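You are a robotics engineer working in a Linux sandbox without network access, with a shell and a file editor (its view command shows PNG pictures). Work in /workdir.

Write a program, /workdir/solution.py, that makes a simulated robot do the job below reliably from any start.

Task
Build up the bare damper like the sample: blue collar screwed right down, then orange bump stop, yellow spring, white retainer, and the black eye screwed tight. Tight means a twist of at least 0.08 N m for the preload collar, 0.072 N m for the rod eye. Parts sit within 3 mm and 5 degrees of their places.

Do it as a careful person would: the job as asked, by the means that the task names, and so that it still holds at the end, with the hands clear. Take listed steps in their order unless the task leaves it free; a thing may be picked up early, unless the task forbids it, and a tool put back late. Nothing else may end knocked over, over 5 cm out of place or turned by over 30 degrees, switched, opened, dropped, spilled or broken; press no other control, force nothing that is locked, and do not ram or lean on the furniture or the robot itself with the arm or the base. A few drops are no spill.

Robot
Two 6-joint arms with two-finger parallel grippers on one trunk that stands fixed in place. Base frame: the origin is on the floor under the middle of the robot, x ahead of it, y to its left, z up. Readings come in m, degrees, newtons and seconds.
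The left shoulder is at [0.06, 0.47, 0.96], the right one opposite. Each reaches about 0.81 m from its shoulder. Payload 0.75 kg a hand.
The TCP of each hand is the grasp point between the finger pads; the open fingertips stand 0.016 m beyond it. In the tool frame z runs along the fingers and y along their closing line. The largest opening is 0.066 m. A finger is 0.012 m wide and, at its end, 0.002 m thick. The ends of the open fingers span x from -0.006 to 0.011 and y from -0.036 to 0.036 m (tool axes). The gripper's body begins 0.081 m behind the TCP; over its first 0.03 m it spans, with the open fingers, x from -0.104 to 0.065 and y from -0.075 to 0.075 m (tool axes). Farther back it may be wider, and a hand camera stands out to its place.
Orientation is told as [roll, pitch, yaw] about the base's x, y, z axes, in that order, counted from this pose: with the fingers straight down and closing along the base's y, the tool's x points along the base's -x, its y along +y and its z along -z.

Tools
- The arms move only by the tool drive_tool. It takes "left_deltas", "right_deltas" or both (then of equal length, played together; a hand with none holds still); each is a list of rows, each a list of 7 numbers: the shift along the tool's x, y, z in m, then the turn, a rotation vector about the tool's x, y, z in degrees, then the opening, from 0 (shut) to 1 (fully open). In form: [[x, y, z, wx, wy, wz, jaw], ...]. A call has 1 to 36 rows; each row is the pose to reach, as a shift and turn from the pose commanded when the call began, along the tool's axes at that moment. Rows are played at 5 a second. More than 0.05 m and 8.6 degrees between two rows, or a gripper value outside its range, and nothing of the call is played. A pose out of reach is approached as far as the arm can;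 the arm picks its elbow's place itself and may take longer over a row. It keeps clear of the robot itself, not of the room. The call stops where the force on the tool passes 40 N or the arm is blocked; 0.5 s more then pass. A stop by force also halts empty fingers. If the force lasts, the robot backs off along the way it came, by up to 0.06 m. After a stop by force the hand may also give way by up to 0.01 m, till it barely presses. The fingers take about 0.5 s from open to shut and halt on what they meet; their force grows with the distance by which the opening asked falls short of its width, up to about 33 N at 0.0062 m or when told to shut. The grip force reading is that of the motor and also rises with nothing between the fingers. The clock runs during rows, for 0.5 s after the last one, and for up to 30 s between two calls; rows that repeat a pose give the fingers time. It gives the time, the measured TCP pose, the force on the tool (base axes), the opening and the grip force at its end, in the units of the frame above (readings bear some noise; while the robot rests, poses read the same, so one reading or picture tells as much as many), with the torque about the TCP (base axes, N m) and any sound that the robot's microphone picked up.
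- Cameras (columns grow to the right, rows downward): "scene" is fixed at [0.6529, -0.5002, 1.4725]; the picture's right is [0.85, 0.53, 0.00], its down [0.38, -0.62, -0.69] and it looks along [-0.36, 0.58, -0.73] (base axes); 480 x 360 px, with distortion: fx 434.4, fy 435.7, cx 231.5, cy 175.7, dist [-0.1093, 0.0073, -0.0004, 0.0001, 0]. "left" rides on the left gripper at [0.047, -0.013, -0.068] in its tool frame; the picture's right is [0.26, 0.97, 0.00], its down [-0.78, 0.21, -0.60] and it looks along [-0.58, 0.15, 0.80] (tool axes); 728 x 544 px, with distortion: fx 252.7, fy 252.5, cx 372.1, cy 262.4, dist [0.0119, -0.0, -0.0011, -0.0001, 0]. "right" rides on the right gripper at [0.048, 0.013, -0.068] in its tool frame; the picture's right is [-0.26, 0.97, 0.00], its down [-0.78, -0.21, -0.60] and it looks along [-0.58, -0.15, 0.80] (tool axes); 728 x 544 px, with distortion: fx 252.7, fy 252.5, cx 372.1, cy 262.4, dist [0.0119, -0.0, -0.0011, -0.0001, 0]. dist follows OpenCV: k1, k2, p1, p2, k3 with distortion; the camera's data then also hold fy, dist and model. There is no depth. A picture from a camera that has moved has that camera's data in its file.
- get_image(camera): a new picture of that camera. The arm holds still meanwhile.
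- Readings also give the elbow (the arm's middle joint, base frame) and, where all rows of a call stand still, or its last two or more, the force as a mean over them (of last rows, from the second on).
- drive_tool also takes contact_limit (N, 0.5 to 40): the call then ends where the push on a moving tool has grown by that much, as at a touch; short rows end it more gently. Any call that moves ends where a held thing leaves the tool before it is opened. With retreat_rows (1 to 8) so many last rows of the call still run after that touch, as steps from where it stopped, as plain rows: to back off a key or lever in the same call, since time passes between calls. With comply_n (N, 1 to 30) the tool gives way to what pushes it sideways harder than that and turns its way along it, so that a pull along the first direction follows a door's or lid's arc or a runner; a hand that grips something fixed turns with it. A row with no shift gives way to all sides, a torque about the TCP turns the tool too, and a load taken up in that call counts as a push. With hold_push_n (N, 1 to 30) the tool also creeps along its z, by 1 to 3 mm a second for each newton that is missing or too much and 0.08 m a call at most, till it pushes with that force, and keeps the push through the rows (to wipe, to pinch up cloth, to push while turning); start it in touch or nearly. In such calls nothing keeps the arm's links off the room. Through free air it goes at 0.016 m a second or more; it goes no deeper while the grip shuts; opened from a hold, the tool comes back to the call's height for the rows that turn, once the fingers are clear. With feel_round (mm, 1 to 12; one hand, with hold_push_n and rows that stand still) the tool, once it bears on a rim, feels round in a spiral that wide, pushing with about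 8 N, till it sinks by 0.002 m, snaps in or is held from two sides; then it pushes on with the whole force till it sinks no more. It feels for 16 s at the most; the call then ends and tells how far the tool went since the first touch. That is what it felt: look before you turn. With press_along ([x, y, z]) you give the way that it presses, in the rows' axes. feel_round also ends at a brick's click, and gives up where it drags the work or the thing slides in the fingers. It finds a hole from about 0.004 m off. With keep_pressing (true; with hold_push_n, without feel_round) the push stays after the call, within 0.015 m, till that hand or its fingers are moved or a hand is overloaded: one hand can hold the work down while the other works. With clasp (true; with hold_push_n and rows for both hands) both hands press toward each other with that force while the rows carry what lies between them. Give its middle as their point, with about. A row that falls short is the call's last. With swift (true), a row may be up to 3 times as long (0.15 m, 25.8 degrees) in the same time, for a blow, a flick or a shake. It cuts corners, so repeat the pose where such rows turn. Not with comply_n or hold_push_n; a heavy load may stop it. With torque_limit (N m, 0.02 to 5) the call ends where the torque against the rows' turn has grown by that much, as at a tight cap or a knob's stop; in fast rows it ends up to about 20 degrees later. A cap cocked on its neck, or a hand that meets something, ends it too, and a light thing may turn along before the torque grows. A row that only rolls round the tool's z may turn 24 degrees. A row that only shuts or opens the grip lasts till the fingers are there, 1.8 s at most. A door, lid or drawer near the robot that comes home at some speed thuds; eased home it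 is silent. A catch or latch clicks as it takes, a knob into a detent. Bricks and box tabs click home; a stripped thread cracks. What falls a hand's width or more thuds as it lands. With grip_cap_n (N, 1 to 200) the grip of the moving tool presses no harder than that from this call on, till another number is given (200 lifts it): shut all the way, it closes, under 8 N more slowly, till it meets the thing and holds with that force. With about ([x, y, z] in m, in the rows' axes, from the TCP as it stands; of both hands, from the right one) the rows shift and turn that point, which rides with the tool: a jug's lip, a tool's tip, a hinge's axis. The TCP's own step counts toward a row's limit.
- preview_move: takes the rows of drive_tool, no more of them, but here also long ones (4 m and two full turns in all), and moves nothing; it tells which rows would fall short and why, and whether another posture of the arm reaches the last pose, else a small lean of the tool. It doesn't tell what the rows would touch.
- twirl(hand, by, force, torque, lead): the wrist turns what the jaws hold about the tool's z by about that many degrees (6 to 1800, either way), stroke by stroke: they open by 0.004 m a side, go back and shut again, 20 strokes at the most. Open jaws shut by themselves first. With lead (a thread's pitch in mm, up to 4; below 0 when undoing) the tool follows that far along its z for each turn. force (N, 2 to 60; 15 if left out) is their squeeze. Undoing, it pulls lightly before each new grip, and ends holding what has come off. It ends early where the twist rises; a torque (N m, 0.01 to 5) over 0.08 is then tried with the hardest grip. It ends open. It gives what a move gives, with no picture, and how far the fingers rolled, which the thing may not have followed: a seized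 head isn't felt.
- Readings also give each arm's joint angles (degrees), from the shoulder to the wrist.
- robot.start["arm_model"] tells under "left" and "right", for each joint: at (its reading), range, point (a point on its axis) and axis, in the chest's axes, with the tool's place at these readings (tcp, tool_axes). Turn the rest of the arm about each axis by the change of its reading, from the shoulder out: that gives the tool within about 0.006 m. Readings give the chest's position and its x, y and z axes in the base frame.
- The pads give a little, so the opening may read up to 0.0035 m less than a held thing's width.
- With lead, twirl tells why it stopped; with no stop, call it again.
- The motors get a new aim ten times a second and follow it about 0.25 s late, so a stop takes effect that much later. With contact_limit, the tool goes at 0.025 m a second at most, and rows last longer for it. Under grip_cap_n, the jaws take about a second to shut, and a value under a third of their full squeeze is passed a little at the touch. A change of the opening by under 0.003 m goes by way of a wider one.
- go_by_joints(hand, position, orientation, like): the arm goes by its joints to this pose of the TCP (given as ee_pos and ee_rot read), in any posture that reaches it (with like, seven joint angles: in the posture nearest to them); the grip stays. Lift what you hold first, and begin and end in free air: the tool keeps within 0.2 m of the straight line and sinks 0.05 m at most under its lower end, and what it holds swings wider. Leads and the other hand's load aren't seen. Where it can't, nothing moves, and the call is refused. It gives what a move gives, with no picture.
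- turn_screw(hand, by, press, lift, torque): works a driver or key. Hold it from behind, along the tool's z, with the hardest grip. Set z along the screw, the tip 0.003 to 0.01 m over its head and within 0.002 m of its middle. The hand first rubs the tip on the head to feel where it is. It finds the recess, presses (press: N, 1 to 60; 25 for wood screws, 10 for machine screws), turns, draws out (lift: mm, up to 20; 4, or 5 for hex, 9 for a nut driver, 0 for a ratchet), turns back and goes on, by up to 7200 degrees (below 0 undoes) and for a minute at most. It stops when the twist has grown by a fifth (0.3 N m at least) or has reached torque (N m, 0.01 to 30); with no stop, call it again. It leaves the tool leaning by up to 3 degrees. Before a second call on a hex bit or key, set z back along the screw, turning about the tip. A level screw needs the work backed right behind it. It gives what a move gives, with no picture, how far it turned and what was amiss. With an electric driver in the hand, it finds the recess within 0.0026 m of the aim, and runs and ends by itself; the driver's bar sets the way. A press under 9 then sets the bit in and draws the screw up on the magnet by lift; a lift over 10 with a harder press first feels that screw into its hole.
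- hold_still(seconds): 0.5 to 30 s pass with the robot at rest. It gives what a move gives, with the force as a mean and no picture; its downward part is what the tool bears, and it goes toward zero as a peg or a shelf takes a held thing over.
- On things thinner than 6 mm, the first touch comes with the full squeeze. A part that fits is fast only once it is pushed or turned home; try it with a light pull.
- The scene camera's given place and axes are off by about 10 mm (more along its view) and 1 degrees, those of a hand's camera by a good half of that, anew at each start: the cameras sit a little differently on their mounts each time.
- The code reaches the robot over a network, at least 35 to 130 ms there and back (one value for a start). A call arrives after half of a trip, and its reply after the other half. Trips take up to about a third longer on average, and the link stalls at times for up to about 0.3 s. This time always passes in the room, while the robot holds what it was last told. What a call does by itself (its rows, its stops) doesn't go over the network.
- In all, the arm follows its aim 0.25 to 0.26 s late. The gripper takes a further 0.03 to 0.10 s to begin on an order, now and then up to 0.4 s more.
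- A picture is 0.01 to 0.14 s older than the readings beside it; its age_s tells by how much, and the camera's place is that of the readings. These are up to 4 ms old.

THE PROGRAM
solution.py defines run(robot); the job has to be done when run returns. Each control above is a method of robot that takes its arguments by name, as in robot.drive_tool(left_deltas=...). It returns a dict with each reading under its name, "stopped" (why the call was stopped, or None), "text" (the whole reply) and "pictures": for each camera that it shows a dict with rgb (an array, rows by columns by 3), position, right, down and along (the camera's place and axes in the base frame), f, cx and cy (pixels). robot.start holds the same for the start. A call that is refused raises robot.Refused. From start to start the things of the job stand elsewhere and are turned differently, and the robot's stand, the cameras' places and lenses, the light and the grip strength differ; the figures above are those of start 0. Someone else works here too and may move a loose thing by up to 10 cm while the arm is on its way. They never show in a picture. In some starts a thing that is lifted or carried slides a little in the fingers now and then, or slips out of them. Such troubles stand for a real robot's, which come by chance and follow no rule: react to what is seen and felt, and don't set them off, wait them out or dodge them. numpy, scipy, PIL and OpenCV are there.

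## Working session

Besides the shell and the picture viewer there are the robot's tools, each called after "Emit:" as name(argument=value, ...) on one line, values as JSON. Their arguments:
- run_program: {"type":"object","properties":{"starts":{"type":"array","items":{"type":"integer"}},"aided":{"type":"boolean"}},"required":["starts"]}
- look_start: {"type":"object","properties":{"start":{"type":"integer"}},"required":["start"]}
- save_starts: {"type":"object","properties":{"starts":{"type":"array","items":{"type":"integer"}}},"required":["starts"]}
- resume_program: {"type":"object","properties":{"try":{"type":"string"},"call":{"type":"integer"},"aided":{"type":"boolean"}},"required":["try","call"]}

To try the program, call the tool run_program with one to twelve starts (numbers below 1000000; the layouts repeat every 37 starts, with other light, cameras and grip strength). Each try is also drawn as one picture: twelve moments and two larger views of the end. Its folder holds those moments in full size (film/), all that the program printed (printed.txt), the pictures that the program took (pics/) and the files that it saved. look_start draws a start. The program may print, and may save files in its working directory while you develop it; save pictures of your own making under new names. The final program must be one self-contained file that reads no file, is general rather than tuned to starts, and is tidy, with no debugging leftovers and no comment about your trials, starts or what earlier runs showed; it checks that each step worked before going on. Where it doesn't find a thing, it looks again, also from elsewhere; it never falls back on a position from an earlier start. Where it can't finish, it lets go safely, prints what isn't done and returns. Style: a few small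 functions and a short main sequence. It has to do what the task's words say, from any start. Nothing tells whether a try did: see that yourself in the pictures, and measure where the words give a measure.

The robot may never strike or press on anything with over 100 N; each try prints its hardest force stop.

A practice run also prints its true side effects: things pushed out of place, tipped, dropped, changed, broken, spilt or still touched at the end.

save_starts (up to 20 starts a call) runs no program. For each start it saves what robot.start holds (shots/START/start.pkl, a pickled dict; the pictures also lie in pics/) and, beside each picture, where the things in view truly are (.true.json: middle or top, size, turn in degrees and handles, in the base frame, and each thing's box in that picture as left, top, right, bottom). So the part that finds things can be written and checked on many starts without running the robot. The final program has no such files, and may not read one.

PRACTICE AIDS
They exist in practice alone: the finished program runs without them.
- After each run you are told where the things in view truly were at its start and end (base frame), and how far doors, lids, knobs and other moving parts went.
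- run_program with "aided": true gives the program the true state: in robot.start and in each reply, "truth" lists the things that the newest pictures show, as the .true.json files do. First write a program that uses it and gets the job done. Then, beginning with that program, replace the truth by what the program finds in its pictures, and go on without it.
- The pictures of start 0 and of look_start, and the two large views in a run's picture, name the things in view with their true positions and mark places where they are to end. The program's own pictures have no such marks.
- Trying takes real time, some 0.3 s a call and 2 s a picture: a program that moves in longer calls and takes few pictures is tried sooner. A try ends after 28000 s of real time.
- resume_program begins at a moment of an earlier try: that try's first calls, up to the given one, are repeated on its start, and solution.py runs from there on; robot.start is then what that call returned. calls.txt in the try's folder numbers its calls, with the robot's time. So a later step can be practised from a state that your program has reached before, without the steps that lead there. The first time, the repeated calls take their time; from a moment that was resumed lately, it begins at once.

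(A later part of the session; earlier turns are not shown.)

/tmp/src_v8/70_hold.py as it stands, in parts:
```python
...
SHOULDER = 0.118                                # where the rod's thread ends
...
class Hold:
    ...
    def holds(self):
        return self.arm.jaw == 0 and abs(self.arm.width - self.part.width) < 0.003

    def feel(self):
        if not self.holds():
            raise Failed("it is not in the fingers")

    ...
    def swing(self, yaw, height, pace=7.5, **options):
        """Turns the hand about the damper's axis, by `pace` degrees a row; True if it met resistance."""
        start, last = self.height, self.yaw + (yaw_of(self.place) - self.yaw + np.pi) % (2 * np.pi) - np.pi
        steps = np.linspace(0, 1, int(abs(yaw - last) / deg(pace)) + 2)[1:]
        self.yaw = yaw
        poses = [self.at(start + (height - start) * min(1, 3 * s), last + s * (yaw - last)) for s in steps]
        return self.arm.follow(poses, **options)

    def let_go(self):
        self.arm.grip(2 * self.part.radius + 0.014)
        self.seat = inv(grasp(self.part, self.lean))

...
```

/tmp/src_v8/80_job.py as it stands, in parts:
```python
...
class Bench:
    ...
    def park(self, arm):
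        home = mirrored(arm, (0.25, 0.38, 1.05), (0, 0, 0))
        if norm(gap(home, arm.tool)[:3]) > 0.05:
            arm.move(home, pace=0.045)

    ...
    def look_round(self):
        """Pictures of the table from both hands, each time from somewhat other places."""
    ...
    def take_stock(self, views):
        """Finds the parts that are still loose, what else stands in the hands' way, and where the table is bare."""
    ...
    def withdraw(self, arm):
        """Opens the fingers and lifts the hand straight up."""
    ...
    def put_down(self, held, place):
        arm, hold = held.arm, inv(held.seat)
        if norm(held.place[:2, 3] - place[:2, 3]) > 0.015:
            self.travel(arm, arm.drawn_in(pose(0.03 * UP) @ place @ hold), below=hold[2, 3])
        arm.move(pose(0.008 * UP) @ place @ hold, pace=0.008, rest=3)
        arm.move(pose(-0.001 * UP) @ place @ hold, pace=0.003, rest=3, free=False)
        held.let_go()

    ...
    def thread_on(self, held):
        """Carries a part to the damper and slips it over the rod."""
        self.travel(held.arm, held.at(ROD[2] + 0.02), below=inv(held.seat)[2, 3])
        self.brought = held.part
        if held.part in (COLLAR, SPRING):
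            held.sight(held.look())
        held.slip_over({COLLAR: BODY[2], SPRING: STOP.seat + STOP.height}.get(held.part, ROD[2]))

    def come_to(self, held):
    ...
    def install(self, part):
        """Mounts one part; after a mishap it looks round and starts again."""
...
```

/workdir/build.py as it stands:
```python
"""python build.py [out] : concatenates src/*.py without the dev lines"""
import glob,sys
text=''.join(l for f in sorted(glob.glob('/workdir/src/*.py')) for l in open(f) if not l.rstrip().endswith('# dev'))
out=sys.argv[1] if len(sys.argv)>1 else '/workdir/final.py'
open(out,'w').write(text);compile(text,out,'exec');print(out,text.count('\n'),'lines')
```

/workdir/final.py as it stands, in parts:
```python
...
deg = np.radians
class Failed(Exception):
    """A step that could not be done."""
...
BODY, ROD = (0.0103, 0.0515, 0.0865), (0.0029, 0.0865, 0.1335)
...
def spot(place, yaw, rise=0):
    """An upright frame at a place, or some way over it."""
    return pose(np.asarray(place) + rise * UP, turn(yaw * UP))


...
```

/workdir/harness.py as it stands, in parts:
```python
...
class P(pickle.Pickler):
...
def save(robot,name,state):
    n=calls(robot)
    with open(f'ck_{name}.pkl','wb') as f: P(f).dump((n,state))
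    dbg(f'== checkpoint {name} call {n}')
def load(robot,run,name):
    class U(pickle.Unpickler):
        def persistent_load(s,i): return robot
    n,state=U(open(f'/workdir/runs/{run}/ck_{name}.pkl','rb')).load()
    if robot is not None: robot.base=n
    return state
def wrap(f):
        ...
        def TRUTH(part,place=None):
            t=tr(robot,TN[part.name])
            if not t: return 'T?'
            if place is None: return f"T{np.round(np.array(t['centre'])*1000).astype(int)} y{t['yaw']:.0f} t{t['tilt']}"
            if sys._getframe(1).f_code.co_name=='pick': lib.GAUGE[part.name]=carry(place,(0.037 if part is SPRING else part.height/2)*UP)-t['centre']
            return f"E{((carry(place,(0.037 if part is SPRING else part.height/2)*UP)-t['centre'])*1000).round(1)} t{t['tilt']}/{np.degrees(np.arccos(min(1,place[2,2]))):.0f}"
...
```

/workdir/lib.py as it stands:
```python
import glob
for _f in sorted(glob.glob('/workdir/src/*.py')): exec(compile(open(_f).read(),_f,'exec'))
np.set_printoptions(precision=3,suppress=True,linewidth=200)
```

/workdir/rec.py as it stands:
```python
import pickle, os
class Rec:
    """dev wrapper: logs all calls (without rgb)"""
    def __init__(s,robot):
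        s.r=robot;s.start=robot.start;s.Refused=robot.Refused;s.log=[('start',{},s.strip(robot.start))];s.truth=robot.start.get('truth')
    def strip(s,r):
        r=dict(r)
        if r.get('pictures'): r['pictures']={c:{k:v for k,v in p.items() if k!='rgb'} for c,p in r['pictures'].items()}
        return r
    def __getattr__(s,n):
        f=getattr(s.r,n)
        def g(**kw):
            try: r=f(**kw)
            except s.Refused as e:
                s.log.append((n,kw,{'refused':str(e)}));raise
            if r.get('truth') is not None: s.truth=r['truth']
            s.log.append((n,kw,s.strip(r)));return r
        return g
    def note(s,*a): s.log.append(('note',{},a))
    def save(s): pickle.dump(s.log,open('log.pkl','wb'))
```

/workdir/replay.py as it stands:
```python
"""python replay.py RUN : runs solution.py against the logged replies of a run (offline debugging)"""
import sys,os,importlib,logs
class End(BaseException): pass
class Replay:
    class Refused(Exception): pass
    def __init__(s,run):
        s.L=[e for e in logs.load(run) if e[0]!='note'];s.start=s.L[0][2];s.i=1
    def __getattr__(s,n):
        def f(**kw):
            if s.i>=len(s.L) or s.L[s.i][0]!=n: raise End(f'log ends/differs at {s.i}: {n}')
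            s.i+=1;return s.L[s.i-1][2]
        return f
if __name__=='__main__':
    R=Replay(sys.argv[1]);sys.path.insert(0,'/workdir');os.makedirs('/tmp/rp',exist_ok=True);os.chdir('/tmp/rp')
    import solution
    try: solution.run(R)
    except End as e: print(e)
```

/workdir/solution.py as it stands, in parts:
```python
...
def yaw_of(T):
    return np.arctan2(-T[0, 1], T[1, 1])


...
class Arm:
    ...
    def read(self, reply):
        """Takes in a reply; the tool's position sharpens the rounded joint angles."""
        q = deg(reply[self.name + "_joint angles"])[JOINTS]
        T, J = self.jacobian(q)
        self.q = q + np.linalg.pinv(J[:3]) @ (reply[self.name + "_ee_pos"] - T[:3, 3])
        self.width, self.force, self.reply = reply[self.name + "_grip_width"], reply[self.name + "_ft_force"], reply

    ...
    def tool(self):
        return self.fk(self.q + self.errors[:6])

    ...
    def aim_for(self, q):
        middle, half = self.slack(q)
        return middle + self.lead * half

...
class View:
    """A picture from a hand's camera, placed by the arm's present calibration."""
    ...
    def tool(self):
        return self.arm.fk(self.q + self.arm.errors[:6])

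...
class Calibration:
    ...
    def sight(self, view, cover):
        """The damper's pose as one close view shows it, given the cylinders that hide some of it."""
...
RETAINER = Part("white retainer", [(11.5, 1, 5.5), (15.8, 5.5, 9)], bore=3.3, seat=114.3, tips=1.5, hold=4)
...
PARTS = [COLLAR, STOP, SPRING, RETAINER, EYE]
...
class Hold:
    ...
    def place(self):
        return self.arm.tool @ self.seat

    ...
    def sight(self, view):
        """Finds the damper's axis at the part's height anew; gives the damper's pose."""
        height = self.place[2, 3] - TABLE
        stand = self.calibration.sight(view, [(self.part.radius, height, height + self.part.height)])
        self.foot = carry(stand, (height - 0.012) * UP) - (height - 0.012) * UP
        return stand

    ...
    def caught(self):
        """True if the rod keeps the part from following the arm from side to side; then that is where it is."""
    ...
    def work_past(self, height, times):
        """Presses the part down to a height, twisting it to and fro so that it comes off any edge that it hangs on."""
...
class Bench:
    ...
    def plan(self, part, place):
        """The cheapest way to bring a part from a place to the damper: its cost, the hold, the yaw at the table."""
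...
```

```bash
cd /workdir && grep -n "CHECK" src/*.py && cat > probe2.py <<'E'
import sys
sys.path.insert(0,'/workdir')
import harness
from harness import *
def setup(robot):
    bench=harness.load(robot,'048_start320','survey')
    for arm in bench.arms:
        arm.read(robot.start);arm.lead[:]=0;arm.aim=arm.aim_for(arm.q)
    for part in PARTS[:3]:
        bench.mounted.append(part);bench.places.pop(part)
        bench.calibration.covers[0].append((part.radius,part.seat,part.seat+part.height))
    arm=bench.arms[0];arm.jaw=0
    _,held,yaw=bench.plan(RETAINER,bench.places[RETAINER])
    held.sight(View(arm))
    held.seat[:3,3]+=(held.foot-held.place[:3,3])*[1,1,0]@arm.tool[:3,:3]*0
    arm.lead[1]=1;arm.aim=arm.aim_for(arm.q)
    bench.brought=RETAINER
    print('state',arm.name,held.arm.name,((held.place[:3,3]-held.foot)*1000).round(1),np.degrees([held.yaw,yaw_of(held.place)]).round(),lib.TRUTH(RETAINER))
    return bench,held,yaw
def go(robot):
    bench,held,yaw=setup(robot)
    print('caught',held.caught(),held.height)
    print('past',held.work_past(RETAINER.seat+0.0017,2))
    View(held.arm)
run=harness.wrap(go)
E
cp probe2.py solution.py
```

```text
src/80_job.py:261:        CHECK('survey', bench)  # dev
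```

Emit:
resume_program(try="047_start320", call=370, aided=true)

```text
start 320: the program ran to its end; ended at 769 s after 16 calls; force stops 0; side effects: dp perch is still touched; picture: runs/050_start320/film.png
truly, at the start (base frame, m): bump stop middle [0.353, 0.089, 0.756], turned 113.0 degrees; coil spring middle [0.483, 0.073, 0.787], turned 74.0 degrees; spring retainer middle [0.334, -0.091, 0.754], turned -169.0 degrees; preload collar middle [0.389, 0.026, 0.754], turned -133.0 degrees; rod eye middle [0.321, -0.223, 0.765], turned 22.0 degrees; wide model wheel middle [0.58, -0.24, 0.776], turned -90.0 degrees; narrow model wheel middle [0.575, -0.135, 0.771], turned -40.0 degrees; cooling head middle [0.41, -0.455, 0.764], turned -90.0 degrees; silencer middle [0.515, -0.428, 0.757], turned -90.0 degrees; wide model wheel middle [0.685, -0.24, 0.776], turned -65.0 degrees; narrow model wheel middle [0.68, -0.135, 0.771], turned -15.0 degrees; cylinder liner middle [0.39, -0.525, 0.755], turned -90.0 degrees; model shock absorber middle [0.567, 0.05, 0.757], turned -90.0 degrees; wheel nut middle [0.565, 0.185, 0.78], turned -70.0 degrees; shock absorber rod middle [0.592, 0.05, 0.757], slid to -0.0 (shut 0.0, open 0.011)
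truly, at the end (base frame, m): bump stop middle [0.435, -0.04, 0.844], turned 127.0 degrees; coil spring middle [0.436, -0.041, 0.833], turned 66.0 degrees; spring retainer middle [0.435, -0.04, 0.877], turned 128.0 degrees; preload collar middle [0.435, -0.04, 0.792], turned -60.0 degrees; rod eye middle [0.321, -0.223, 0.765], turned 22.0 degrees; narrow model wheel middle [0.575, -0.135, 0.771], turned -40.0 degrees; model shock absorber middle [0.567, 0.05, 0.757], turned -90.0 degrees; model shock absorber middle [0.567, 0.085, 0.757], turned -90.0 degrees; wheel nut middle [0.565, 0.14, 0.78], turned -120.0 degrees; hub carrier middle [0.567, 0.139, 0.766], turned -120.0 degrees; wide model wheel middle [0.58, -0.24, 0.776], turned -90.0 degrees; wheel nut middle [0.565, 0.185, 0.78], turned -70.0 degrees; narrow model wheel middle [0.68, -0.135, 0.771], turned -15.0 degrees; hub carrier middle [0.568, 0.186, 0.766], turned -70.0 degrees; servo arm middle [0.726, -0.022, 0.791], turned to 20.0 degrees (shut -70.0, open 70.0); steering servo middle [0.72, -0.01, 0.769], turned -90.0 degrees
truly, parts that move: shock absorber rod slides from 0 (shut) to 11 (open) mm: -0 at the start, -0 to -0 on the way, -0 at the end; tester switch slides from 0 (shut) to 10 (open) mm: 0 at the start, 0 to 0 on the way, 0 at the end; tester knob turns from 0 (shut) to 135 (open) degrees: 45 at the start, 45 to 45 on the way, 45 at the end; servo arm turns from -70 (shut) to 70 (open) degrees: 20 at the start, 20 to 20 on the way, 20 at the end
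state right right [  1.5   2.2 129.3] [49. 49.] T[436 -38 886] y155 t30
caught False 0.1462366794179435
past False
collar T[435 -40 792] y-60 t0 | stop T[435 -40 844] y127 t0 | spring T[436 -41 833] y66 t0 | retainer T[435 -40 877] y128 t6 | eye T[ 321 -223  765] y22 t0
```

```bash
cd /workdir && cp final_045.py solution.py && cat $(ls -d runs/05*_start320 | tail -1)/dbg.txt
```

```text
  sway 10.6 [ -0.1  -1.3 146.4] T[436 -42 902] y157 t20
  twist [  1.5  -0.3 133.8] [-9.6, -7.8, 0.4] T[437 -41 890] y-174 t20 T[436 -41 833] y66 t0
  twist [  2.8  -0.6 132.3] [-6.1, -8.4, 0.8] T[437 -41 888] y126 t20 T[436 -41 833] y66 t0
  twist [ -0.5   2.6 131.6] [-8.9, -5.0, 0.3] T[435 -39 888] y-173 t20 T[436 -41 833] y66 t0
  twist [  2.7   0.2 132.3] [-6.7, -10.1, 1.1] T[437 -40 888] y127 t10 T[436 -41 833] y66 t0
  twist [ -0.6   1.3 128.4] [-9.2, -6.2, -0.1] T[435 -40 884] y-173 t11 T[436 -41 833] y66 t0
  twist [  0.8  -0.1 127.5] [-6.8, -9.0, 0.8] T[436 -40 883] y128 t9 T[436 -41 833] y66 t0
  twist [ -0.3   1.4 126.6] [-9.5, -6.9, 0.2] T[435 -40 882] y-173 t9 T[436 -41 833] y66 t0
  twist [  0.9   0.2 124.6] [-8.0, -11.0, 0.9] T[435 -40 880] y127 t8 T[436 -41 833] y66 t0
  twist [ -0.4   1.2 124.6] [-9.2, -7.2, 0.5] T[435 -40 880] y-173 t7 T[436 -41 833] y66 t0
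  twist [  0.9   0.2 121.5] [-8.3, -10.9, -0.2] T[435 -40 877] y128 t6 T[436 -41 833] y66 t0
```

```bash
cd /workdir && python3 - <<'E'
s=open('probe2.py').read()
s=s[:s.index('def go')]+'''def go(robot):
    bench,held,yaw=setup(robot)
    print(robot.start['right_ft_force'],robot.start['right_grip_width'])
run=harness.wrap(go)
'''
open('probe3.py','w').write(s)
E
cp probe3.py solution.py
```

```text
(no output)
```

Emit:
resume_program(try="047_start320", call=375, aided=true)

```text
start 320: the program ran to its end; ended at 750 s after 1 calls; force stops 0; side effects: dp perch is still touched; picture: runs/051_start320/film.png
truly, at the start (base frame, m): bump stop middle [0.353, 0.089, 0.756], turned 113.0 degrees; coil spring middle [0.483, 0.073, 0.787], turned 74.0 degrees; spring retainer middle [0.334, -0.091, 0.754], turned -169.0 degrees; preload collar middle [0.389, 0.026, 0.754], turned -133.0 degrees; rod eye middle [0.321, -0.223, 0.765], turned 22.0 degrees; wide model wheel middle [0.58, -0.24, 0.776], turned -90.0 degrees; narrow model wheel middle [0.575, -0.135, 0.771], turned -40.0 degrees; cooling head middle [0.41, -0.455, 0.764], turned -90.0 degrees; silencer middle [0.515, -0.428, 0.757], turned -90.0 degrees; wide model wheel middle [0.685, -0.24, 0.776], turned -65.0 degrees; narrow model wheel middle [0.68, -0.135, 0.771], turned -15.0 degrees; cylinder liner middle [0.39, -0.525, 0.755], turned -90.0 degrees; model shock absorber middle [0.567, 0.05, 0.757], turned -90.0 degrees; wheel nut middle [0.565, 0.185, 0.78], turned -70.0 degrees; shock absorber rod middle [0.592, 0.05, 0.757], slid to -0.0 (shut 0.0, open 0.011)
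truly, at the end (base frame, m): bump stop middle [0.435, -0.04, 0.844], turned 127.0 degrees; coil spring middle [0.436, -0.041, 0.833], turned 66.0 degrees; spring retainer middle [0.438, -0.039, 0.885], turned 116.0 degrees; preload collar middle [0.435, -0.04, 0.792], turned -60.0 degrees; rod eye middle [0.321, -0.223, 0.765], turned 22.0 degrees; narrow model wheel middle [0.575, -0.135, 0.771], turned -40.0 degrees; model shock absorber middle [0.567, 0.05, 0.757], turned -90.0 degrees; model shock absorber middle [0.567, 0.085, 0.757], turned -90.0 degrees; wheel nut middle [0.565, 0.14, 0.78], turned -120.0 degrees; hub carrier middle [0.567, 0.139, 0.766], turned -120.0 degrees; wide model wheel middle [0.58, -0.24, 0.776], turned -90.0 degrees; wheel nut middle [0.565, 0.185, 0.78], turned -70.0 degrees; narrow model wheel middle [0.68, -0.135, 0.771], turned -15.0 degrees; hub carrier middle [0.568, 0.186, 0.766], turned -70.0 degrees; servo arm middle [0.726, -0.022, 0.791], turned to 20.0 degrees (shut -70.0, open 70.0); servo tester middle [0.681, 0.105, 0.763], turned -90.0 degrees
truly, parts that move: shock absorber rod slides from 0 (shut) to 11 (open) mm: -0 at the start, -0 to -0 on the way, -0 at the end; tester switch slides from 0 (shut) to 10 (open) mm: 0 at the start, 0 to 0 on the way, 0 at the end; tester knob turns from 0 (shut) to 135 (open) degrees: 45 at the start, 45 to 45 on the way, 45 at the end; servo arm turns from -70 (shut) to 70 (open) degrees: 20 at the start, 20 to 20 on the way, 20 at the end
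state right right [  6.6   3.2 124.7] [49. 20.] T[438 -39 885] y116 t42
[-5.9, -9.5, 9.1] 0.0304
collar T[435 -40 792] y-60 t0 | stop T[435 -40 844] y127 t0 | spring T[436 -41 833] y66 t0 | retainer T[438 -39 885] y116 t42 | eye T[ 321 -223  765] y22 t0
```

```bash
cd /workdir && cp final_045.py solution.py
```

```text
(no output)
```

```bash
cd /workdir && python3 - <<'E'
p='src/70_hold.py';s=open(p).read()
old='''    def let_go(self):
'''
new='''    def runs_down(self):
        """True if the part follows a twist down the rod; one that has tipped in the fingers hangs on the rod's tip."""
        self.swing(max(self.yaws[0], self.middle - deg(30)), SHOULDER - 0.006, free=False)
        self.feel()
        print('  runs', ((self.place[:3, 3] - self.foot) * 1000).round(1), TRUTH(self.part))  # dev
        return self.height < SHOULDER + 0.004

    def let_go(self):
'''
assert s.count(old)==1;open(p,'w').write(s.replace(old,new))
p='src/80_job.py';s=open(p).read()
old='''.get(held.part, ROD[2]))
'''
new=old+'''        if held.part is RETAINER and not held.runs_down():
            raise Failed("it has tipped in the fingers")
'''
assert s.count(old)==1;open(p,'w').write(s.replace(old,new))
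s=open('probe2.py').read().replace("arm.lead[1]=1;","arm.lead[1]=-1;")
s=s[:s.index('def go')]+'''def go(robot):
    bench,held,yaw=setup(robot)
    place=spot(bench.places[RETAINER],yaw)
    ok=held.runs_down();print('runs down',ok,round(held.height,4),lib.TRUTH(RETAINER))
    if not ok:
        print('holds',held.holds())
        bench.put_down(held,place);View(held.arm);print('put down',lib.TRUTH(RETAINER))
        for arm in bench.arms: bench.withdraw(arm)
        bench.take_stock(bench.look_round())
        for part in PARTS[3:]: bench.install(part)
        for arm in bench.arms: bench.withdraw(arm);bench.park(arm)
run=harness.wrap(go)
'''
open('probe4.py','w').write(s)
E
python3 build.py final.py && diff final_045.py final.py; awk 'length>120' final.py | wc -l; cp probe4.py solution.py
```

```text
final.py 1392 lines
1024a1025,1030
>     def runs_down(self):
>         """True if the part follows a twist down the rod; one that has tipped in the fingers hangs on the rod's tip."""
>         self.swing(max(self.yaws[0], self.middle - deg(30)), SHOULDER - 0.006, free=False)
>         self.feel()
>         return self.height < SHOULDER + 0.004
> 
1311a1318,1319
>         if held.part is RETAINER and not held.runs_down():
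>             raise Failed("it has tipped in the fingers")
0
```

Emit:
resume_program(try="047_start320", call=373, aided=true)

```text
start 320: the program ran to its end; ended at 1184 s after 205 calls; force stops 0; side effects: none; picture: runs/052_start320/film.png
truly, at the start (base frame, m): bump stop middle [0.353, 0.089, 0.756], turned 113.0 degrees; coil spring middle [0.483, 0.073, 0.787], turned 74.0 degrees; spring retainer middle [0.334, -0.091, 0.754], turned -169.0 degrees; preload collar middle [0.389, 0.026, 0.754], turned -133.0 degrees; rod eye middle [0.321, -0.223, 0.765], turned 22.0 degrees; wide model wheel middle [0.58, -0.24, 0.776], turned -90.0 degrees; narrow model wheel middle [0.575, -0.135, 0.771], turned -40.0 degrees; cooling head middle [0.41, -0.455, 0.764], turned -90.0 degrees; silencer middle [0.515, -0.428, 0.757], turned -90.0 degrees; wide model wheel middle [0.685, -0.24, 0.776], turned -65.0 degrees; narrow model wheel middle [0.68, -0.135, 0.771], turned -15.0 degrees; cylinder liner middle [0.39, -0.525, 0.755], turned -90.0 degrees; model shock absorber middle [0.567, 0.05, 0.757], turned -90.0 degrees; wheel nut middle [0.565, 0.185, 0.78], turned -70.0 degrees; shock absorber rod middle [0.592, 0.05, 0.757], slid to -0.0 (shut 0.0, open 0.011)
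truly, at the end (base frame, m): bump stop middle [0.435, -0.04, 0.844], turned 127.0 degrees; coil spring middle [0.435, -0.04, 0.833], turned 56.0 degrees; spring retainer middle [0.435, -0.04, 0.869], turned -171.0 degrees; preload collar middle [0.435, -0.04, 0.791], turned -67.0 degrees; rod eye middle [0.435, -0.04, 0.889], turned -113.0 degrees; cooling head middle [0.41, -0.455, 0.764], turned -90.0 degrees; cylinder liner middle [0.39, -0.525, 0.755], turned -90.0 degrees; silencer middle [0.515, -0.428, 0.757], turned -90.0 degrees; wide model wheel middle [0.58, -0.24, 0.776], turned -90.0 degrees
truly, parts that move: shock absorber rod slides from 0 (shut) to 11 (open) mm: -0 at the start, -0 to -0 on the way, -0 at the end; tester switch slides from 0 (shut) to 10 (open) mm: 0 at the start, 0 to 0 on the way, 0 at the end; tester knob turns from 0 (shut) to 135 (open) degrees: 45 at the start, 45 to 45 on the way, 45 at the end; top desk cabinet drawer slides from 0 (shut) to 315 (open) mm: 0 at the start, 0 to 0 on the way, 0 at the end; second desk cabinet drawer slides from 0 (shut) to 315 (open) mm: 0 at the start, 0 to 0 on the way, 0 at the end; servo arm turns from -70 (shut) to 70 (open) degrees: 20 at the start, 20 to 20 on the way, 20 at the end
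state right right [  1.5   2.3 129.8] [49. 49.] T[436 -38 886] y155 t29
runs down False 0.1246 T[437 -40 884] y131 t31
holds True
put down T[334 -92 754] y-161 t0
collar T[435 -40 791] y-67 t0 | stop T[435 -40 844] y127 t0 | spring T[435 -40 833] y56 t0 | retainer T[435 -40 869] y-171 t0 | eye T[435 -40 889] y-113 t0
```

```bash
cd /workdir && cp final_045.py solution.py && cat $(ls -d runs/05*_start320 | tail -1)/dbg.txt | cut -c1-160 | head -40
```

```text
  runs [  4.    0.5 124.6] T[437 -40 884] y131 t31
  stock white retainer 1.0 E[-3.   1.   0.5] t0/0
  stock black rod eye 0.81 E[-2.  3.  0.] t0/0
white retainer plan 0.33 right 25 84 [-26. 124.]
  place [1.] E[-3.1  1.3 -0. ] t0/0
  place [1.   0.84] E[-3.2  1.5 -0.5] t0/0
  place [1.   0.83 0.97] E[-3.2  1.7 -0.8] t0/0
  grip [-1.5 -0.4 -0.7  6.2 -3.7  3.3] 0.0311
  in hand 1.2 [-0.8 -0.3  1.3] 0.6 E[-3.3  1.1 -0.5] t0/0
  in hand 0.2 [ 0.8  0.2 -0.2] 0.4 E[-3.9  1.4  0. ] t0/0
  peck [0. 0.] [  0.3   0.2 136.5] [  0.2   0.5 132.8]
  peck [0. 0.] [  0.3   0.2 136.5] [  0.3   0.5 132.5]
  peck [0. 0.] [  0.3   0.2 136.5] [  0.1   0.4 132.3]
  peck [-0.8 -0.7] [ -0.   -0.2 139.9] [ -1.2  -0.2 131.7]
  peck [-0.8 -0.7] [ -0.   -0.2 139.9] [ -1.1   0.  129.9]
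  sway 0.7 [ -1.2   0.2 123.4] T[435 -41 879] y169 t0
  runs [  1.3   0.1 119.5] T[435 -40 875] y139 t0
  twist [  0.1   1.6 119.8] [-8.6, -8.0, 4.8] T[435 -40 874] y-161 t1 T[434 -41 833] y69 t0
  twist [  1.6   0.2 119.8] [-8.6, -11.5, 6.9] T[435 -40 875] y140 t0 T[434 -41 833] y66 t0
  twist [  0.2   2.  119.7] [-10.9, -11.1, 8.0] T[435 -40 874] y-161 t0 T[434 -41 833] y68 t0
  twist [  1.4   0.1 114.7] [-6.2, -9.8, 2.4] T[435 -40 869] y139 t0 T[435 -40 833] y60 t0
  twist [  0.1   1.3 114.9] [-9.0, -6.9, 2.7] T[435 -40 870] y-161 t0 T[435 -40 833] y64 t0
  seen True -0.8 0.6 T[435 -40 870] y-161 t0
black rod eye plan 0.5 right 25 89 [-26. 124.]
  place [0.94] E[-2.3  2.3 -1.3] t0/0
  place [0.93 0.79] E[-2.5  2.1 -1. ] t0/0
  place [0.93 0.8  0.7 ] E[-2.4  2.1 -0.8] t0/0
  grip [ -0.1   0.5   0.9   8.7 -12.8   4.1] 0.0139
  in hand 0.5 [-0.8 -0.6  1.5] 2.4 E[-2.5  0.5 -0.3] t1/0
  in hand 0.0 [-0.   0.4 -0.1] 2.2 E[-3.1  1.7  0.3] t0/0
  peck [0. 0.] [  0.1   0.1 137. ] [ -1.3   0.1 129. ]
  sway 1.2 [ -0.6   0.  130.2] T[435 -40 895] y-18 t1
  down [ -0.7   0.2 129.7] T[435 -40 895] y-18 t0
  stroke 0 0 [ -0.5  -0.9 127.9] 75 4.0 0.0139  T[435 -40 893] y-92 t0
  stroke 1 0 [ -1.7  -0.3 129.8] 149 3.6 0.013  T[435 -40 892] y117 t0
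  stroke 2 0 [ -1.1  -0.4 128.2] 150 3.2 0.0131  T[435 -40 892] y-28 t0
  stroke 3 0 [ -1.5  -0.5 128.3] 150 2.7 0.0135  T[435 -40 892] y-174 t0
  stroke 4 0 [ -0.6  -0.6 127.4] 150 2.3 0.0134  T[435 -40 891] y34 t0
  stroke 5 0 [ -1.6  -0.3 124.5] 150 1.9 0.0132  T[435 -40 891] y-116 t0
  stroke 6 0 [ -1.1  -0.8 127.2] 150 1.5 0.014  T[435 -40 890] y95 t0
```

```bash
cd /workdir && python3 build.py final.py && cp final.py final_053.py && cp final.py solution.py && md5sum solution.py && diff final_045.py solution.py; grep -cE "# dev|TRUTH|truth|pickle|open\(" solution.py
```

```text
final.py 1392 lines
8c8a2ed44d6b9ffb79ad6d26e8d77b4f  solution.py
1024a1025,1030
>     def runs_down(self):
>         """True if the part follows a twist down the rod; one that has tipped in the fingers hangs on the rod's tip."""
>         self.swing(max(self.yaws[0], self.middle - deg(30)), SHOULDER - 0.006, free=False)
>         self.feel()
>         return self.height < SHOULDER + 0.004
> 
1311a1318,1319
>         if held.part is RETAINER and not held.runs_down():
>             raise Failed("it has tipped in the fingers")
0
```

Emit:
run_program(starts=[400,401,402,403,404,405,406,407], aided=false)

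```text
start 400: the program ran to its end; ended at 812 s after 404 calls; force stops 0; side effects: none; picture: runs/053_start400/film.png
truly, at the start (base frame, m): bump stop middle [0.324, 0.05, 0.756], turned 104.0 degrees; coil spring middle [0.373, 0.101, 0.787], turned -130.0 degrees; spring retainer middle [0.359, -0.011, 0.754], turned 66.0 degrees; preload collar middle [0.463, 0.083, 0.754], turned 63.0 degrees; rod eye middle [0.393, -0.071, 0.765], turned -121.0 degrees; narrow model wheel middle [0.575, -0.085, 0.771], turned -40.0 degrees; wide model wheel middle [0.58, -0.19, 0.776], turned -90.0 degrees; cooling head middle [0.41, -0.405, 0.764], turned -90.0 degrees; silencer middle [0.515, -0.378, 0.757], turned -90.0 degrees; model shock absorber middle [0.567, 0.1, 0.757], turned -90.0 degrees; narrow model wheel middle [0.68, -0.085, 0.771], turned -15.0 degrees; shock absorber rod middle [0.592, 0.1, 0.757], slid to -0.0 (shut 0.0, open 0.011); hub carrier middle [0.567, 0.189, 0.766], turned -120.0 degrees; wide model wheel middle [0.685, -0.19, 0.776], turned -65.0 degrees; hub carrier middle [0.568, 0.236, 0.766], turned -70.0 degrees; model shock absorber middle [0.567, 0.135, 0.757], turned -90.0 degrees
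truly, at the end (base frame, m): bump stop middle [0.435, 0.01, 0.844], turned 124.0 degrees; coil spring middle [0.435, 0.01, 0.833], turned -142.0 degrees; spring retainer middle [0.435, 0.01, 0.869], turned 55.0 degrees; preload collar middle [0.435, 0.01, 0.791], turned -102.0 degrees; rod eye middle [0.435, 0.01, 0.889], turned 174.0 degrees; cooling head middle [0.41, -0.405, 0.764], turned -90.0 degrees; cylinder liner middle [0.39, -0.475, 0.755], turned -90.0 degrees; silencer middle [0.515, -0.378, 0.757], turned -90.0 degrees
truly, parts that move: shock absorber rod slides from 0 (shut) to 11 (open) mm: -0 at the start, -0 to -0 on the way, -0 at the end; tester switch slides from 0 (shut) to 10 (open) mm: 0 at the start, 0 to 0 on the way, 0 at the end; tester knob turns from 0 (shut) to 135 (open) degrees: 45 at the start, 45 to 45 on the way, 45 at the end; servo arm turns from -70 (shut) to 70 (open) degrees: 20 at the start, 20 to 20 on the way, 20 at the end
The damper is built up.

start 401: the program ran to its end; ended at 796 s after 370 calls; force stops 0; side effects: none; picture: runs/053_start401/film.png
truly, at the start (base frame, m): bump stop middle [0.387, 0.051, 0.756], turned -25.0 degrees; coil spring middle [0.507, 0.126, 0.787], turned 87.0 degrees; spring retainer middle [0.491, -0.01, 0.754], turned -90.0 degrees; preload collar middle [0.443, -0.087, 0.754], turned 5.0 degrees; rod eye middle [0.429, -0.128, 0.765], turned -8.0 degrees; wheel nut middle [0.665, 0.085, 0.78], turned -70.0 degrees; wheel nut middle [0.665, 0.04, 0.78], turned -120.0 degrees
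truly, at the end (base frame, m): coil spring middle [0.536, -0.14, 0.833], turned 44.0 degrees; spring retainer middle [0.535, -0.14, 0.869], turned -138.0 degrees; preload collar middle [0.535, -0.14, 0.791], turned -33.0 degrees; rod eye middle [0.535, -0.14, 0.889], turned -167.0 degrees; cooling head middle [0.51, -0.555, 0.764], turned -90.0 degrees
truly, parts that move: shock absorber rod slides from 0 (shut) to 11 (open) mm: -0 at the start, -0 to -0 on the way, -0 at the end; tester switch slides from 0 (shut) to 10 (open) mm: 0 at the start, 0 to 0 on the way, 0 at the end; tester knob turns from 0 (shut) to 135 (open) degrees: 45 at the start, 45 to 45 on the way, 45 at the end; top desk cabinet drawer slides from 0 (shut) to 315 (open) mm: 0 at the start, 0 to 0 on the way, 0 at the end
The damper is built up.

start 402: the program ran to its end; ended at 787 s after 373 calls; force stops 0; side effects: none; picture: runs/053_start402/film.png
truly, at the start (base frame, m): bump stop middle [0.299, 0.075, 0.756], turned -36.0 degrees; coil spring middle [0.409, 0.264, 0.787], turned -94.0 degrees; spring retainer middle [0.317, -0.006, 0.754], turned 158.0 degrees; preload collar middle [0.461, 0.181, 0.754], turned -6.0 degrees; rod eye middle [0.347, -0.179, 0.765], turned 21.0 degrees; wheel nut middle [0.565, 0.24, 0.78], turned -120.0 degrees; wheel nut middle [0.565, 0.285, 0.78], turned -70.0 degrees; hub carrier middle [0.567, 0.239, 0.766], turned -120.0 degrees; model shock absorber middle [0.567, 0.185, 0.757], turned -90.0 degrees; hub carrier middle [0.568, 0.286, 0.766], turned -70.0 degrees; model shock absorber middle [0.567, 0.15, 0.757], turned -90.0 degrees; shock absorber rod middle [0.592, 0.185, 0.757], slid to -0.0 (shut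 0.0, open 0.011); shock absorber rod middle [0.592, 0.15, 0.757], slid to -0.0 (shut 0.0, open 0.011); wide model wheel middle [0.58, -0.14, 0.776], turned -90.0 degrees; tester switch middle [0.64, 0.21, 0.78], slid to 0.0 (shut 0.0, open 0.01); narrow model wheel middle [0.575, -0.035, 0.771], turned -40.0 degrees
truly, at the end (base frame, m): bump stop middle [0.435, 0.06, 0.844], turned 50.0 degrees; coil spring middle [0.435, 0.06, 0.833], turned -78.0 degrees; spring retainer middle [0.435, 0.06, 0.869], turned 172.0 degrees; preload collar middle [0.435, 0.06, 0.791], turned -71.0 degrees; rod eye middle [0.435, 0.06, 0.889], turned -12.0 degrees; cooling head middle [0.41, -0.355, 0.764], turned -90.0 degrees; cylinder liner middle [0.39, -0.425, 0.755], turned -90.0 degrees; silencer middle [0.515, -0.328, 0.757], turned -90.0 degrees; wheel nut middle [0.565, 0.24, 0.78], turned -120.0 degrees; hub carrier middle [0.568, 0.286, 0.766], turned -70.0 degrees
truly, parts that move: shock absorber rod slides from 0 (shut) to 11 (open) mm: -0 at the start, -0 to -0 on the way, -0 at the end; tester switch slides from 0 (shut) to 10 (open) mm: 0 at the start, 0 to 0 on the way, 0 at the end; servo arm turns from -70 (shut) to 70 (open) degrees: 20 at the start, 20 to 20 on the way, 20 at the end; tester knob turns from 0 (shut) to 135 (open) degrees: 45 at the start, 45 to 45 on the way, 45 at the end; top desk cabinet drawer slides from 0 (shut) to 315 (open) mm: 0 at the start, 0 to 0 on the way, 0 at the end
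The damper is built up.

start 403: the program ran to its end; ended at 788 s after 389 calls; force stops 0; side effects: none; picture: runs/053_start403/film.png
truly, at the start (base frame, m): bump stop middle [0.418, -0.033, 0.756], turned -161.0 degrees; coil spring middle [0.479, 0.113, 0.787], turned -132.0 degrees; spring retainer middle [0.373, -0.217, 0.754], turned 172.0 degrees; preload collar middle [0.509, -0.031, 0.754], turned 117.0 degrees; rod eye middle [0.318, -0.224, 0.765], turned -119.0 degrees; hub carrier middle [0.567, 0.038, 0.766], turned -120.0 degrees; hub carrier middle [0.568, 0.086, 0.766], turned -70.0 degrees; narrow model wheel middle [0.575, -0.235, 0.771], turned -40.0 degrees; wide model wheel middle [0.58, -0.34, 0.776], turned -90.0 degrees; model shock absorber middle [0.567, -0.015, 0.757], turned -90.0 degrees; model shock absorber middle [0.567, -0.05, 0.757], turned -90.0 degrees
truly, at the end (base frame, m): bump stop middle [0.435, -0.14, 0.844], turned -109.0 degrees; coil spring middle [0.435, -0.141, 0.833], turned 129.0 degrees; spring retainer middle [0.435, -0.14, 0.869], turned 90.0 degrees; preload collar middle [0.435, -0.14, 0.791], turned 148.0 degrees; rod eye middle [0.435, -0.14, 0.889], turned -76.0 degrees; cooling head middle [0.41, -0.555, 0.764], turned -90.0 degrees; cylinder liner middle [0.39, -0.625, 0.755], turned -90.0 degrees; silencer middle [0.515, -0.528, 0.757], turned -90.0 degrees; wide model wheel middle [0.58, -0.34, 0.776], turned -90.0 degrees; narrow model wheel middle [0.575, -0.235, 0.771], turned -40.0 degrees
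truly, parts that move: shock absorber rod slides from 0 (shut) to 11 (open) mm: -0 at the start, -0 to -0 on the way, -0 at the end; tester switch slides from 0 (shut) to 10 (open) mm: 0 at the start, 0 to 0 on the way, 0 at the end; tester knob turns from 0 (shut) to 135 (open) degrees: 45 at the start, 45 to 45 on the way, 45 at the end; servo arm turns from -70 (shut) to 70 (open) degrees: 20 at the start, 20 to 20 on the way, 20 at the end; top desk cabinet drawer slides from 0 (shut) to 315 (open) mm: 0 at the start, 0 to 0 on the way, 0 at the end
The damper is built up.

start 404: the program ran to its end; ended at 736 s after 359 calls; force stops 0; side effects: none; picture: runs/053_start404/film.png
truly, at the start (base frame, m): bump stop middle [0.442, -0.038, 0.756], turned -126.0 degrees; coil spring middle [0.409, 0.037, 0.787], turned -10.0 degrees; spring retainer middle [0.35, -0.202, 0.754], turned 43.0 degrees; preload collar middle [0.374, -0.066, 0.754], turned -7.0 degrees; rod eye middle [0.291, -0.208, 0.765], turned 43.0 degrees; wheel nut middle [0.565, 0.085, 0.78], turned -70.0 degrees; wheel nut middle [0.565, 0.04, 0.78], turned -120.0 degrees; hub carrier middle [0.568, 0.086, 0.766], turned -70.0 degrees; hub carrier middle [0.567, 0.038, 0.766], turned -120.0 degrees; model shock absorber middle [0.567, -0.015, 0.757], turned -90.0 degrees; model shock absorber middle [0.567, -0.05, 0.757], turned -90.0 degrees; narrow model wheel middle [0.575, -0.235, 0.771], turned -40.0 degrees; shock absorber rod middle [0.592, -0.015, 0.757], slid to -0.0 (shut 0.0, open 0.011); wide model wheel middle [0.58, -0.34, 0.776], turned -90.0 degrees; shock absorber rod middle [0.592, -0.05, 0.757], slid to -0.0 (shut 0.0, open 0.011); tester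 switch middle [0.64, 0.01, 0.78], slid to 0.0 (shut 0.0, open 0.01)
truly, at the end (base frame, m): bump stop middle [0.435, -0.14, 0.844], turned -63.0 degrees; coil spring middle [0.436, -0.14, 0.833], turned -26.0 degrees; spring retainer middle [0.435, -0.14, 0.869], turned 38.0 degrees; preload collar middle [0.435, -0.14, 0.791], turned -3.0 degrees; rod eye middle [0.435, -0.14, 0.889], turned -85.0 degrees; cooling head middle [0.41, -0.555, 0.764], turned -90.0 degrees; cylinder liner middle [0.39, -0.625, 0.755], turned -90.0 degrees; silencer middle [0.515, -0.528, 0.757], turned -90.0 degrees; wide model wheel middle [0.58, -0.34, 0.776], turned -90.0 degrees
truly, parts that move: shock absorber rod slides from 0 (shut) to 11 (open) mm: -0 at the start, -0 to -0 on the way, -0 at the end; tester switch slides from 0 (shut) to 10 (open) mm: 0 at the start, 0 to 0 on the way, 0 at the end; tester knob turns from 0 (shut) to 135 (open) degrees: 45 at the start, 45 to 45 on the way, 45 at the end; servo arm turns from -70 (shut) to 70 (open) degrees: 20 at the start, 20 to 20 on the way, 20 at the end; top desk cabinet drawer slides from 0 (shut) to 315 (open) mm: 0 at the start, 0 to 0 on the way, 0 at the end
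The damper is built up.

start 405: the program ran to its end; ended at 883 s after 415 calls; force stops 0; side effects: none; picture: runs/053_start405/film.png
truly, at the start (base frame, m): bump stop middle [0.439, 0.016, 0.756], turned -103.0 degrees; coil spring middle [0.495, 0.05, 0.787], turned -14.0 degrees; spring retainer middle [0.367, -0.18, 0.754], turned -76.0 degrees; preload collar middle [0.492, -0.009, 0.754], turned -107.0 degrees; rod eye middle [0.371, -0.322, 0.765], turned 34.0 degrees; hub carrier middle [0.617, 0.089, 0.766], turned -120.0 degrees; model shock absorber middle [0.617, 0.035, 0.757], turned -90.0 degrees; model shock absorber middle [0.617, 0.0, 0.757], turned -90.0 degrees; narrow model wheel middle [0.625, -0.185, 0.771], turned -40.0 degrees; hub carrier middle [0.618, 0.136, 0.766], turned -70.0 degrees
truly, at the end (base frame, m): bump stop middle [0.485, -0.09, 0.844], turned -83.0 degrees; coil spring middle [0.485, -0.09, 0.833], turned -27.0 degrees; spring retainer middle [0.485, -0.09, 0.869], turned -155.0 degrees; preload collar middle [0.485, -0.09, 0.791], turned 14.0 degrees; rod eye middle [0.485, -0.09, 0.889], turned -164.0 degrees; cooling head middle [0.46, -0.505, 0.764], turned -90.0 degrees; cylinder liner middle [0.44, -0.575, 0.755], turned -90.0 degrees; silencer middle [0.565, -0.478, 0.757], turned -90.0 degrees
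truly, parts that move: shock absorber rod slides from 0 (shut) to 11 (open) mm: -0 at the start, -0 to -0 on the way, -0 at the end; tester switch slides from 0 (shut) to 10 (open) mm: 0 at the start, 0 to 0 on the way, 0 at the end; tester knob turns from 0 (shut) to 135 (open) degrees: 45 at the start, 45 to 45 on the way, 45 at the end; servo arm turns from -70 (shut) to 70 (open) degrees: 20 at the start, 20 to 20 on the way, 20 at the end; top desk cabinet drawer slides from 0 (shut) to 315 (open) mm: 0 at the start, 0 to 0 on the way, 0 at the end; second desk cabinet drawer slides from 0 (shut) to 315 (open) mm: 0 at the start, 0 to 0 on the way, 0 at the end
The blue collar: it is not where it was.
The damper is built up.

start 406: the program ran to its end; ended at 777 s after 361 calls; force stops 0; side effects: none; picture: runs/053_start406/film.png
truly, at the start (base frame, m): bump stop middle [0.312, -0.05, 0.756], turned -57.0 degrees; coil spring middle [0.318, 0.003, 0.787], turned 140.0 degrees; spring retainer middle [0.427, -0.248, 0.754], turned 86.0 degrees; preload collar middle [0.406, -0.055, 0.754], turned -170.0 degrees; rod eye middle [0.363, -0.248, 0.765], turned -170.0 degrees; wheel nut middle [0.565, 0.085, 0.78], turned -70.0 degrees; hub carrier middle [0.567, 0.038, 0.766], turned -120.0 degrees; hub carrier middle [0.568, 0.086, 0.766], turned -70.0 degrees; model shock absorber middle [0.567, -0.015, 0.757], turned -90.0 degrees; model shock absorber middle [0.567, -0.05, 0.757], turned -90.0 degrees; shock absorber rod middle [0.592, -0.015, 0.757], slid to -0.0 (shut 0.0, open 0.011); shock absorber rod middle [0.592, -0.05, 0.757], slid to -0.0 (shut 0.0, open 0.011); tester switch middle [0.64, 0.01, 0.78], slid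 to 0.0 (shut 0.0, open 0.01)
truly, at the end (base frame, m): bump stop middle [0.435, -0.14, 0.844], turned -150.0 degrees; coil spring middle [0.435, -0.14, 0.833], turned 129.0 degrees; spring retainer middle [0.435, -0.14, 0.869], turned 165.0 degrees; preload collar middle [0.435, -0.14, 0.791], turned -165.0 degrees; rod eye middle [0.435, -0.14, 0.889], turned 121.0 degrees; cooling head middle [0.41, -0.555, 0.764], turned -90.0 degrees; cylinder liner middle [0.39, -0.625, 0.755], turned -90.0 degrees; silencer middle [0.515, -0.528, 0.757], turned -90.0 degrees; wide model wheel middle [0.58, -0.34, 0.776], turned -90.0 degrees
truly, parts that move: shock absorber rod slides from 0 (shut) to 11 (open) mm: -0 at the start, -0 to -0 on the way, -0 at the end; tester switch slides from 0 (shut) to 10 (open) mm: 0 at the start, 0 to 0 on the way, 0 at the end; tester knob turns from 0 (shut) to 135 (open) degrees: 45 at the start, 45 to 45 on the way, 45 at the end; servo arm turns from -70 (shut) to 70 (open) degrees: 20 at the start, 20 to 20 on the way, 20 at the end; top desk cabinet drawer slides from 0 (shut) to 315 (open) mm: 0 at the start, 0 to 0 on the way, 0 at the end
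The damper is built up.

start 407: the program ran to its end; ended at 754 s after 364 calls; force stops 0; side effects: none; picture: runs/053_start407/film.png
truly, at the start (base frame, m): bump stop middle [0.316, 0.022, 0.756], turned -69.0 degrees; coil spring middle [0.354, 0.153, 0.787], turned -109.0 degrees; spring retainer middle [0.524, -0.143, 0.754], turned -100.0 degrees; preload collar middle [0.384, 0.054, 0.754], turned -77.0 degrees; rod eye middle [0.415, -0.05, 0.765], turned 19.0 degrees; wheel nut middle [0.41, 0.247, 0.78], turned -25.0 degrees; wheel nut middle [0.442, 0.216, 0.78], turned -75.0 degrees; hub carrier middle [0.411, 0.25, 0.766], turned -25.0 degrees; hub carrier middle [0.445, 0.216, 0.766], turned -75.0 degrees; model shock absorber middle [0.482, 0.178, 0.757], turned -45.0 degrees; shock absorber rod middle [0.5, 0.196, 0.757], slid to -0.0 (shut 0.0, open 0.011); model shock absorber middle [0.507, 0.153, 0.757], turned -45.0 degrees; tester switch middle [0.516, 0.247, 0.78], slid to 0.0 (shut 0.0, open 0.01); drive shaft middle [0.402, 0.345, 0.753], turned -49.0 degrees; shock absorber rod middle [0.525, 0.171, 0.757], slid to -0.0 (shut 0.0, open 0.011); narrow model wheel middle [0.643, 0.028, 0.771], turned 5.0 degrees
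truly, at the end (base frame, m): bump stop middle [0.477, -0.004, 0.844], turned -55.0 degrees; coil spring middle [0.478, -0.004, 0.833], turned -95.0 degrees; spring retainer middle [0.477, -0.003, 0.869], turned -117.0 degrees; preload collar middle [0.477, -0.004, 0.791], turned -88.0 degrees; rod eye middle [0.477, -0.004, 0.889], turned -79.0 degrees; wheel nut middle [0.41, 0.247, 0.78], turned -25.0 degrees; hub carrier middle [0.411, 0.25, 0.766], turned -25.0 degrees; hub carrier middle [0.445, 0.216, 0.766], turned -75.0 degrees; tester switch middle [0.516, 0.247, 0.78], slid to 0.0 (shut 0.0, open 0.01); tester knob middle [0.541, 0.265, 0.782], turned to 45.0 degrees (shut 0.0, open 135.0); nine volt battery middle [0.564, 0.311, 0.778], turned -45.0 degrees; model shock absorber middle [0.482, 0.178, 0.757], turned -45.0 degrees; shock absorber rod middle [0.5, 0.196, 0.757], slid to -0.0 (shut 0.0, open 0.011); servo tester middle [0.549, 0.273, 0.763], turned -45.0 degrees; servo plug middle [0.59, 0.286, 0.779], turned -45.0 degrees; model shock absorber middle [0.507, 0.153, 0.757], turned -45.0 degrees
truly, parts that move: shock absorber rod slides from 0 (shut) to 11 (open) mm: -0 at the start, -0 to -0 on the way, -0 at the end; tester switch slides from 0 (shut) to 10 (open) mm: 0 at the start, 0 to 0 on the way, 0 at the end; tester knob turns from 0 (shut) to 135 (open) degrees: 45 at the start, 45 to 45 on the way, 45 at the end
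The damper is built up.
```

```bash
cd /workdir && python3 - <<'E'
from PIL import Image, ImageDraw
import glob
f=sorted(glob.glob('runs/053_start401/pics/*.png'),key=lambda f:int(f.split('/')[-1].split('_')[0]))
sel=f[-12:][::2]+[]
W,H=500,420
im=Image.new('RGB',(W*3,H*2))
for i,n in enumerate(sel):
    p=Image.open(n).convert('RGB').crop((200,0,560,302)).resize((W,H),Image.LANCZOS)
    d=ImageDraw.Draw(p); d.rectangle((0,0,90,14),fill='black'); d.text((2,2),n.split('/')[-1],fill='yellow')
    im.paste(p,(i%3*W,i//3*H))
im.save('/tmp/s401.png')
E
```

```text
(no output)
```

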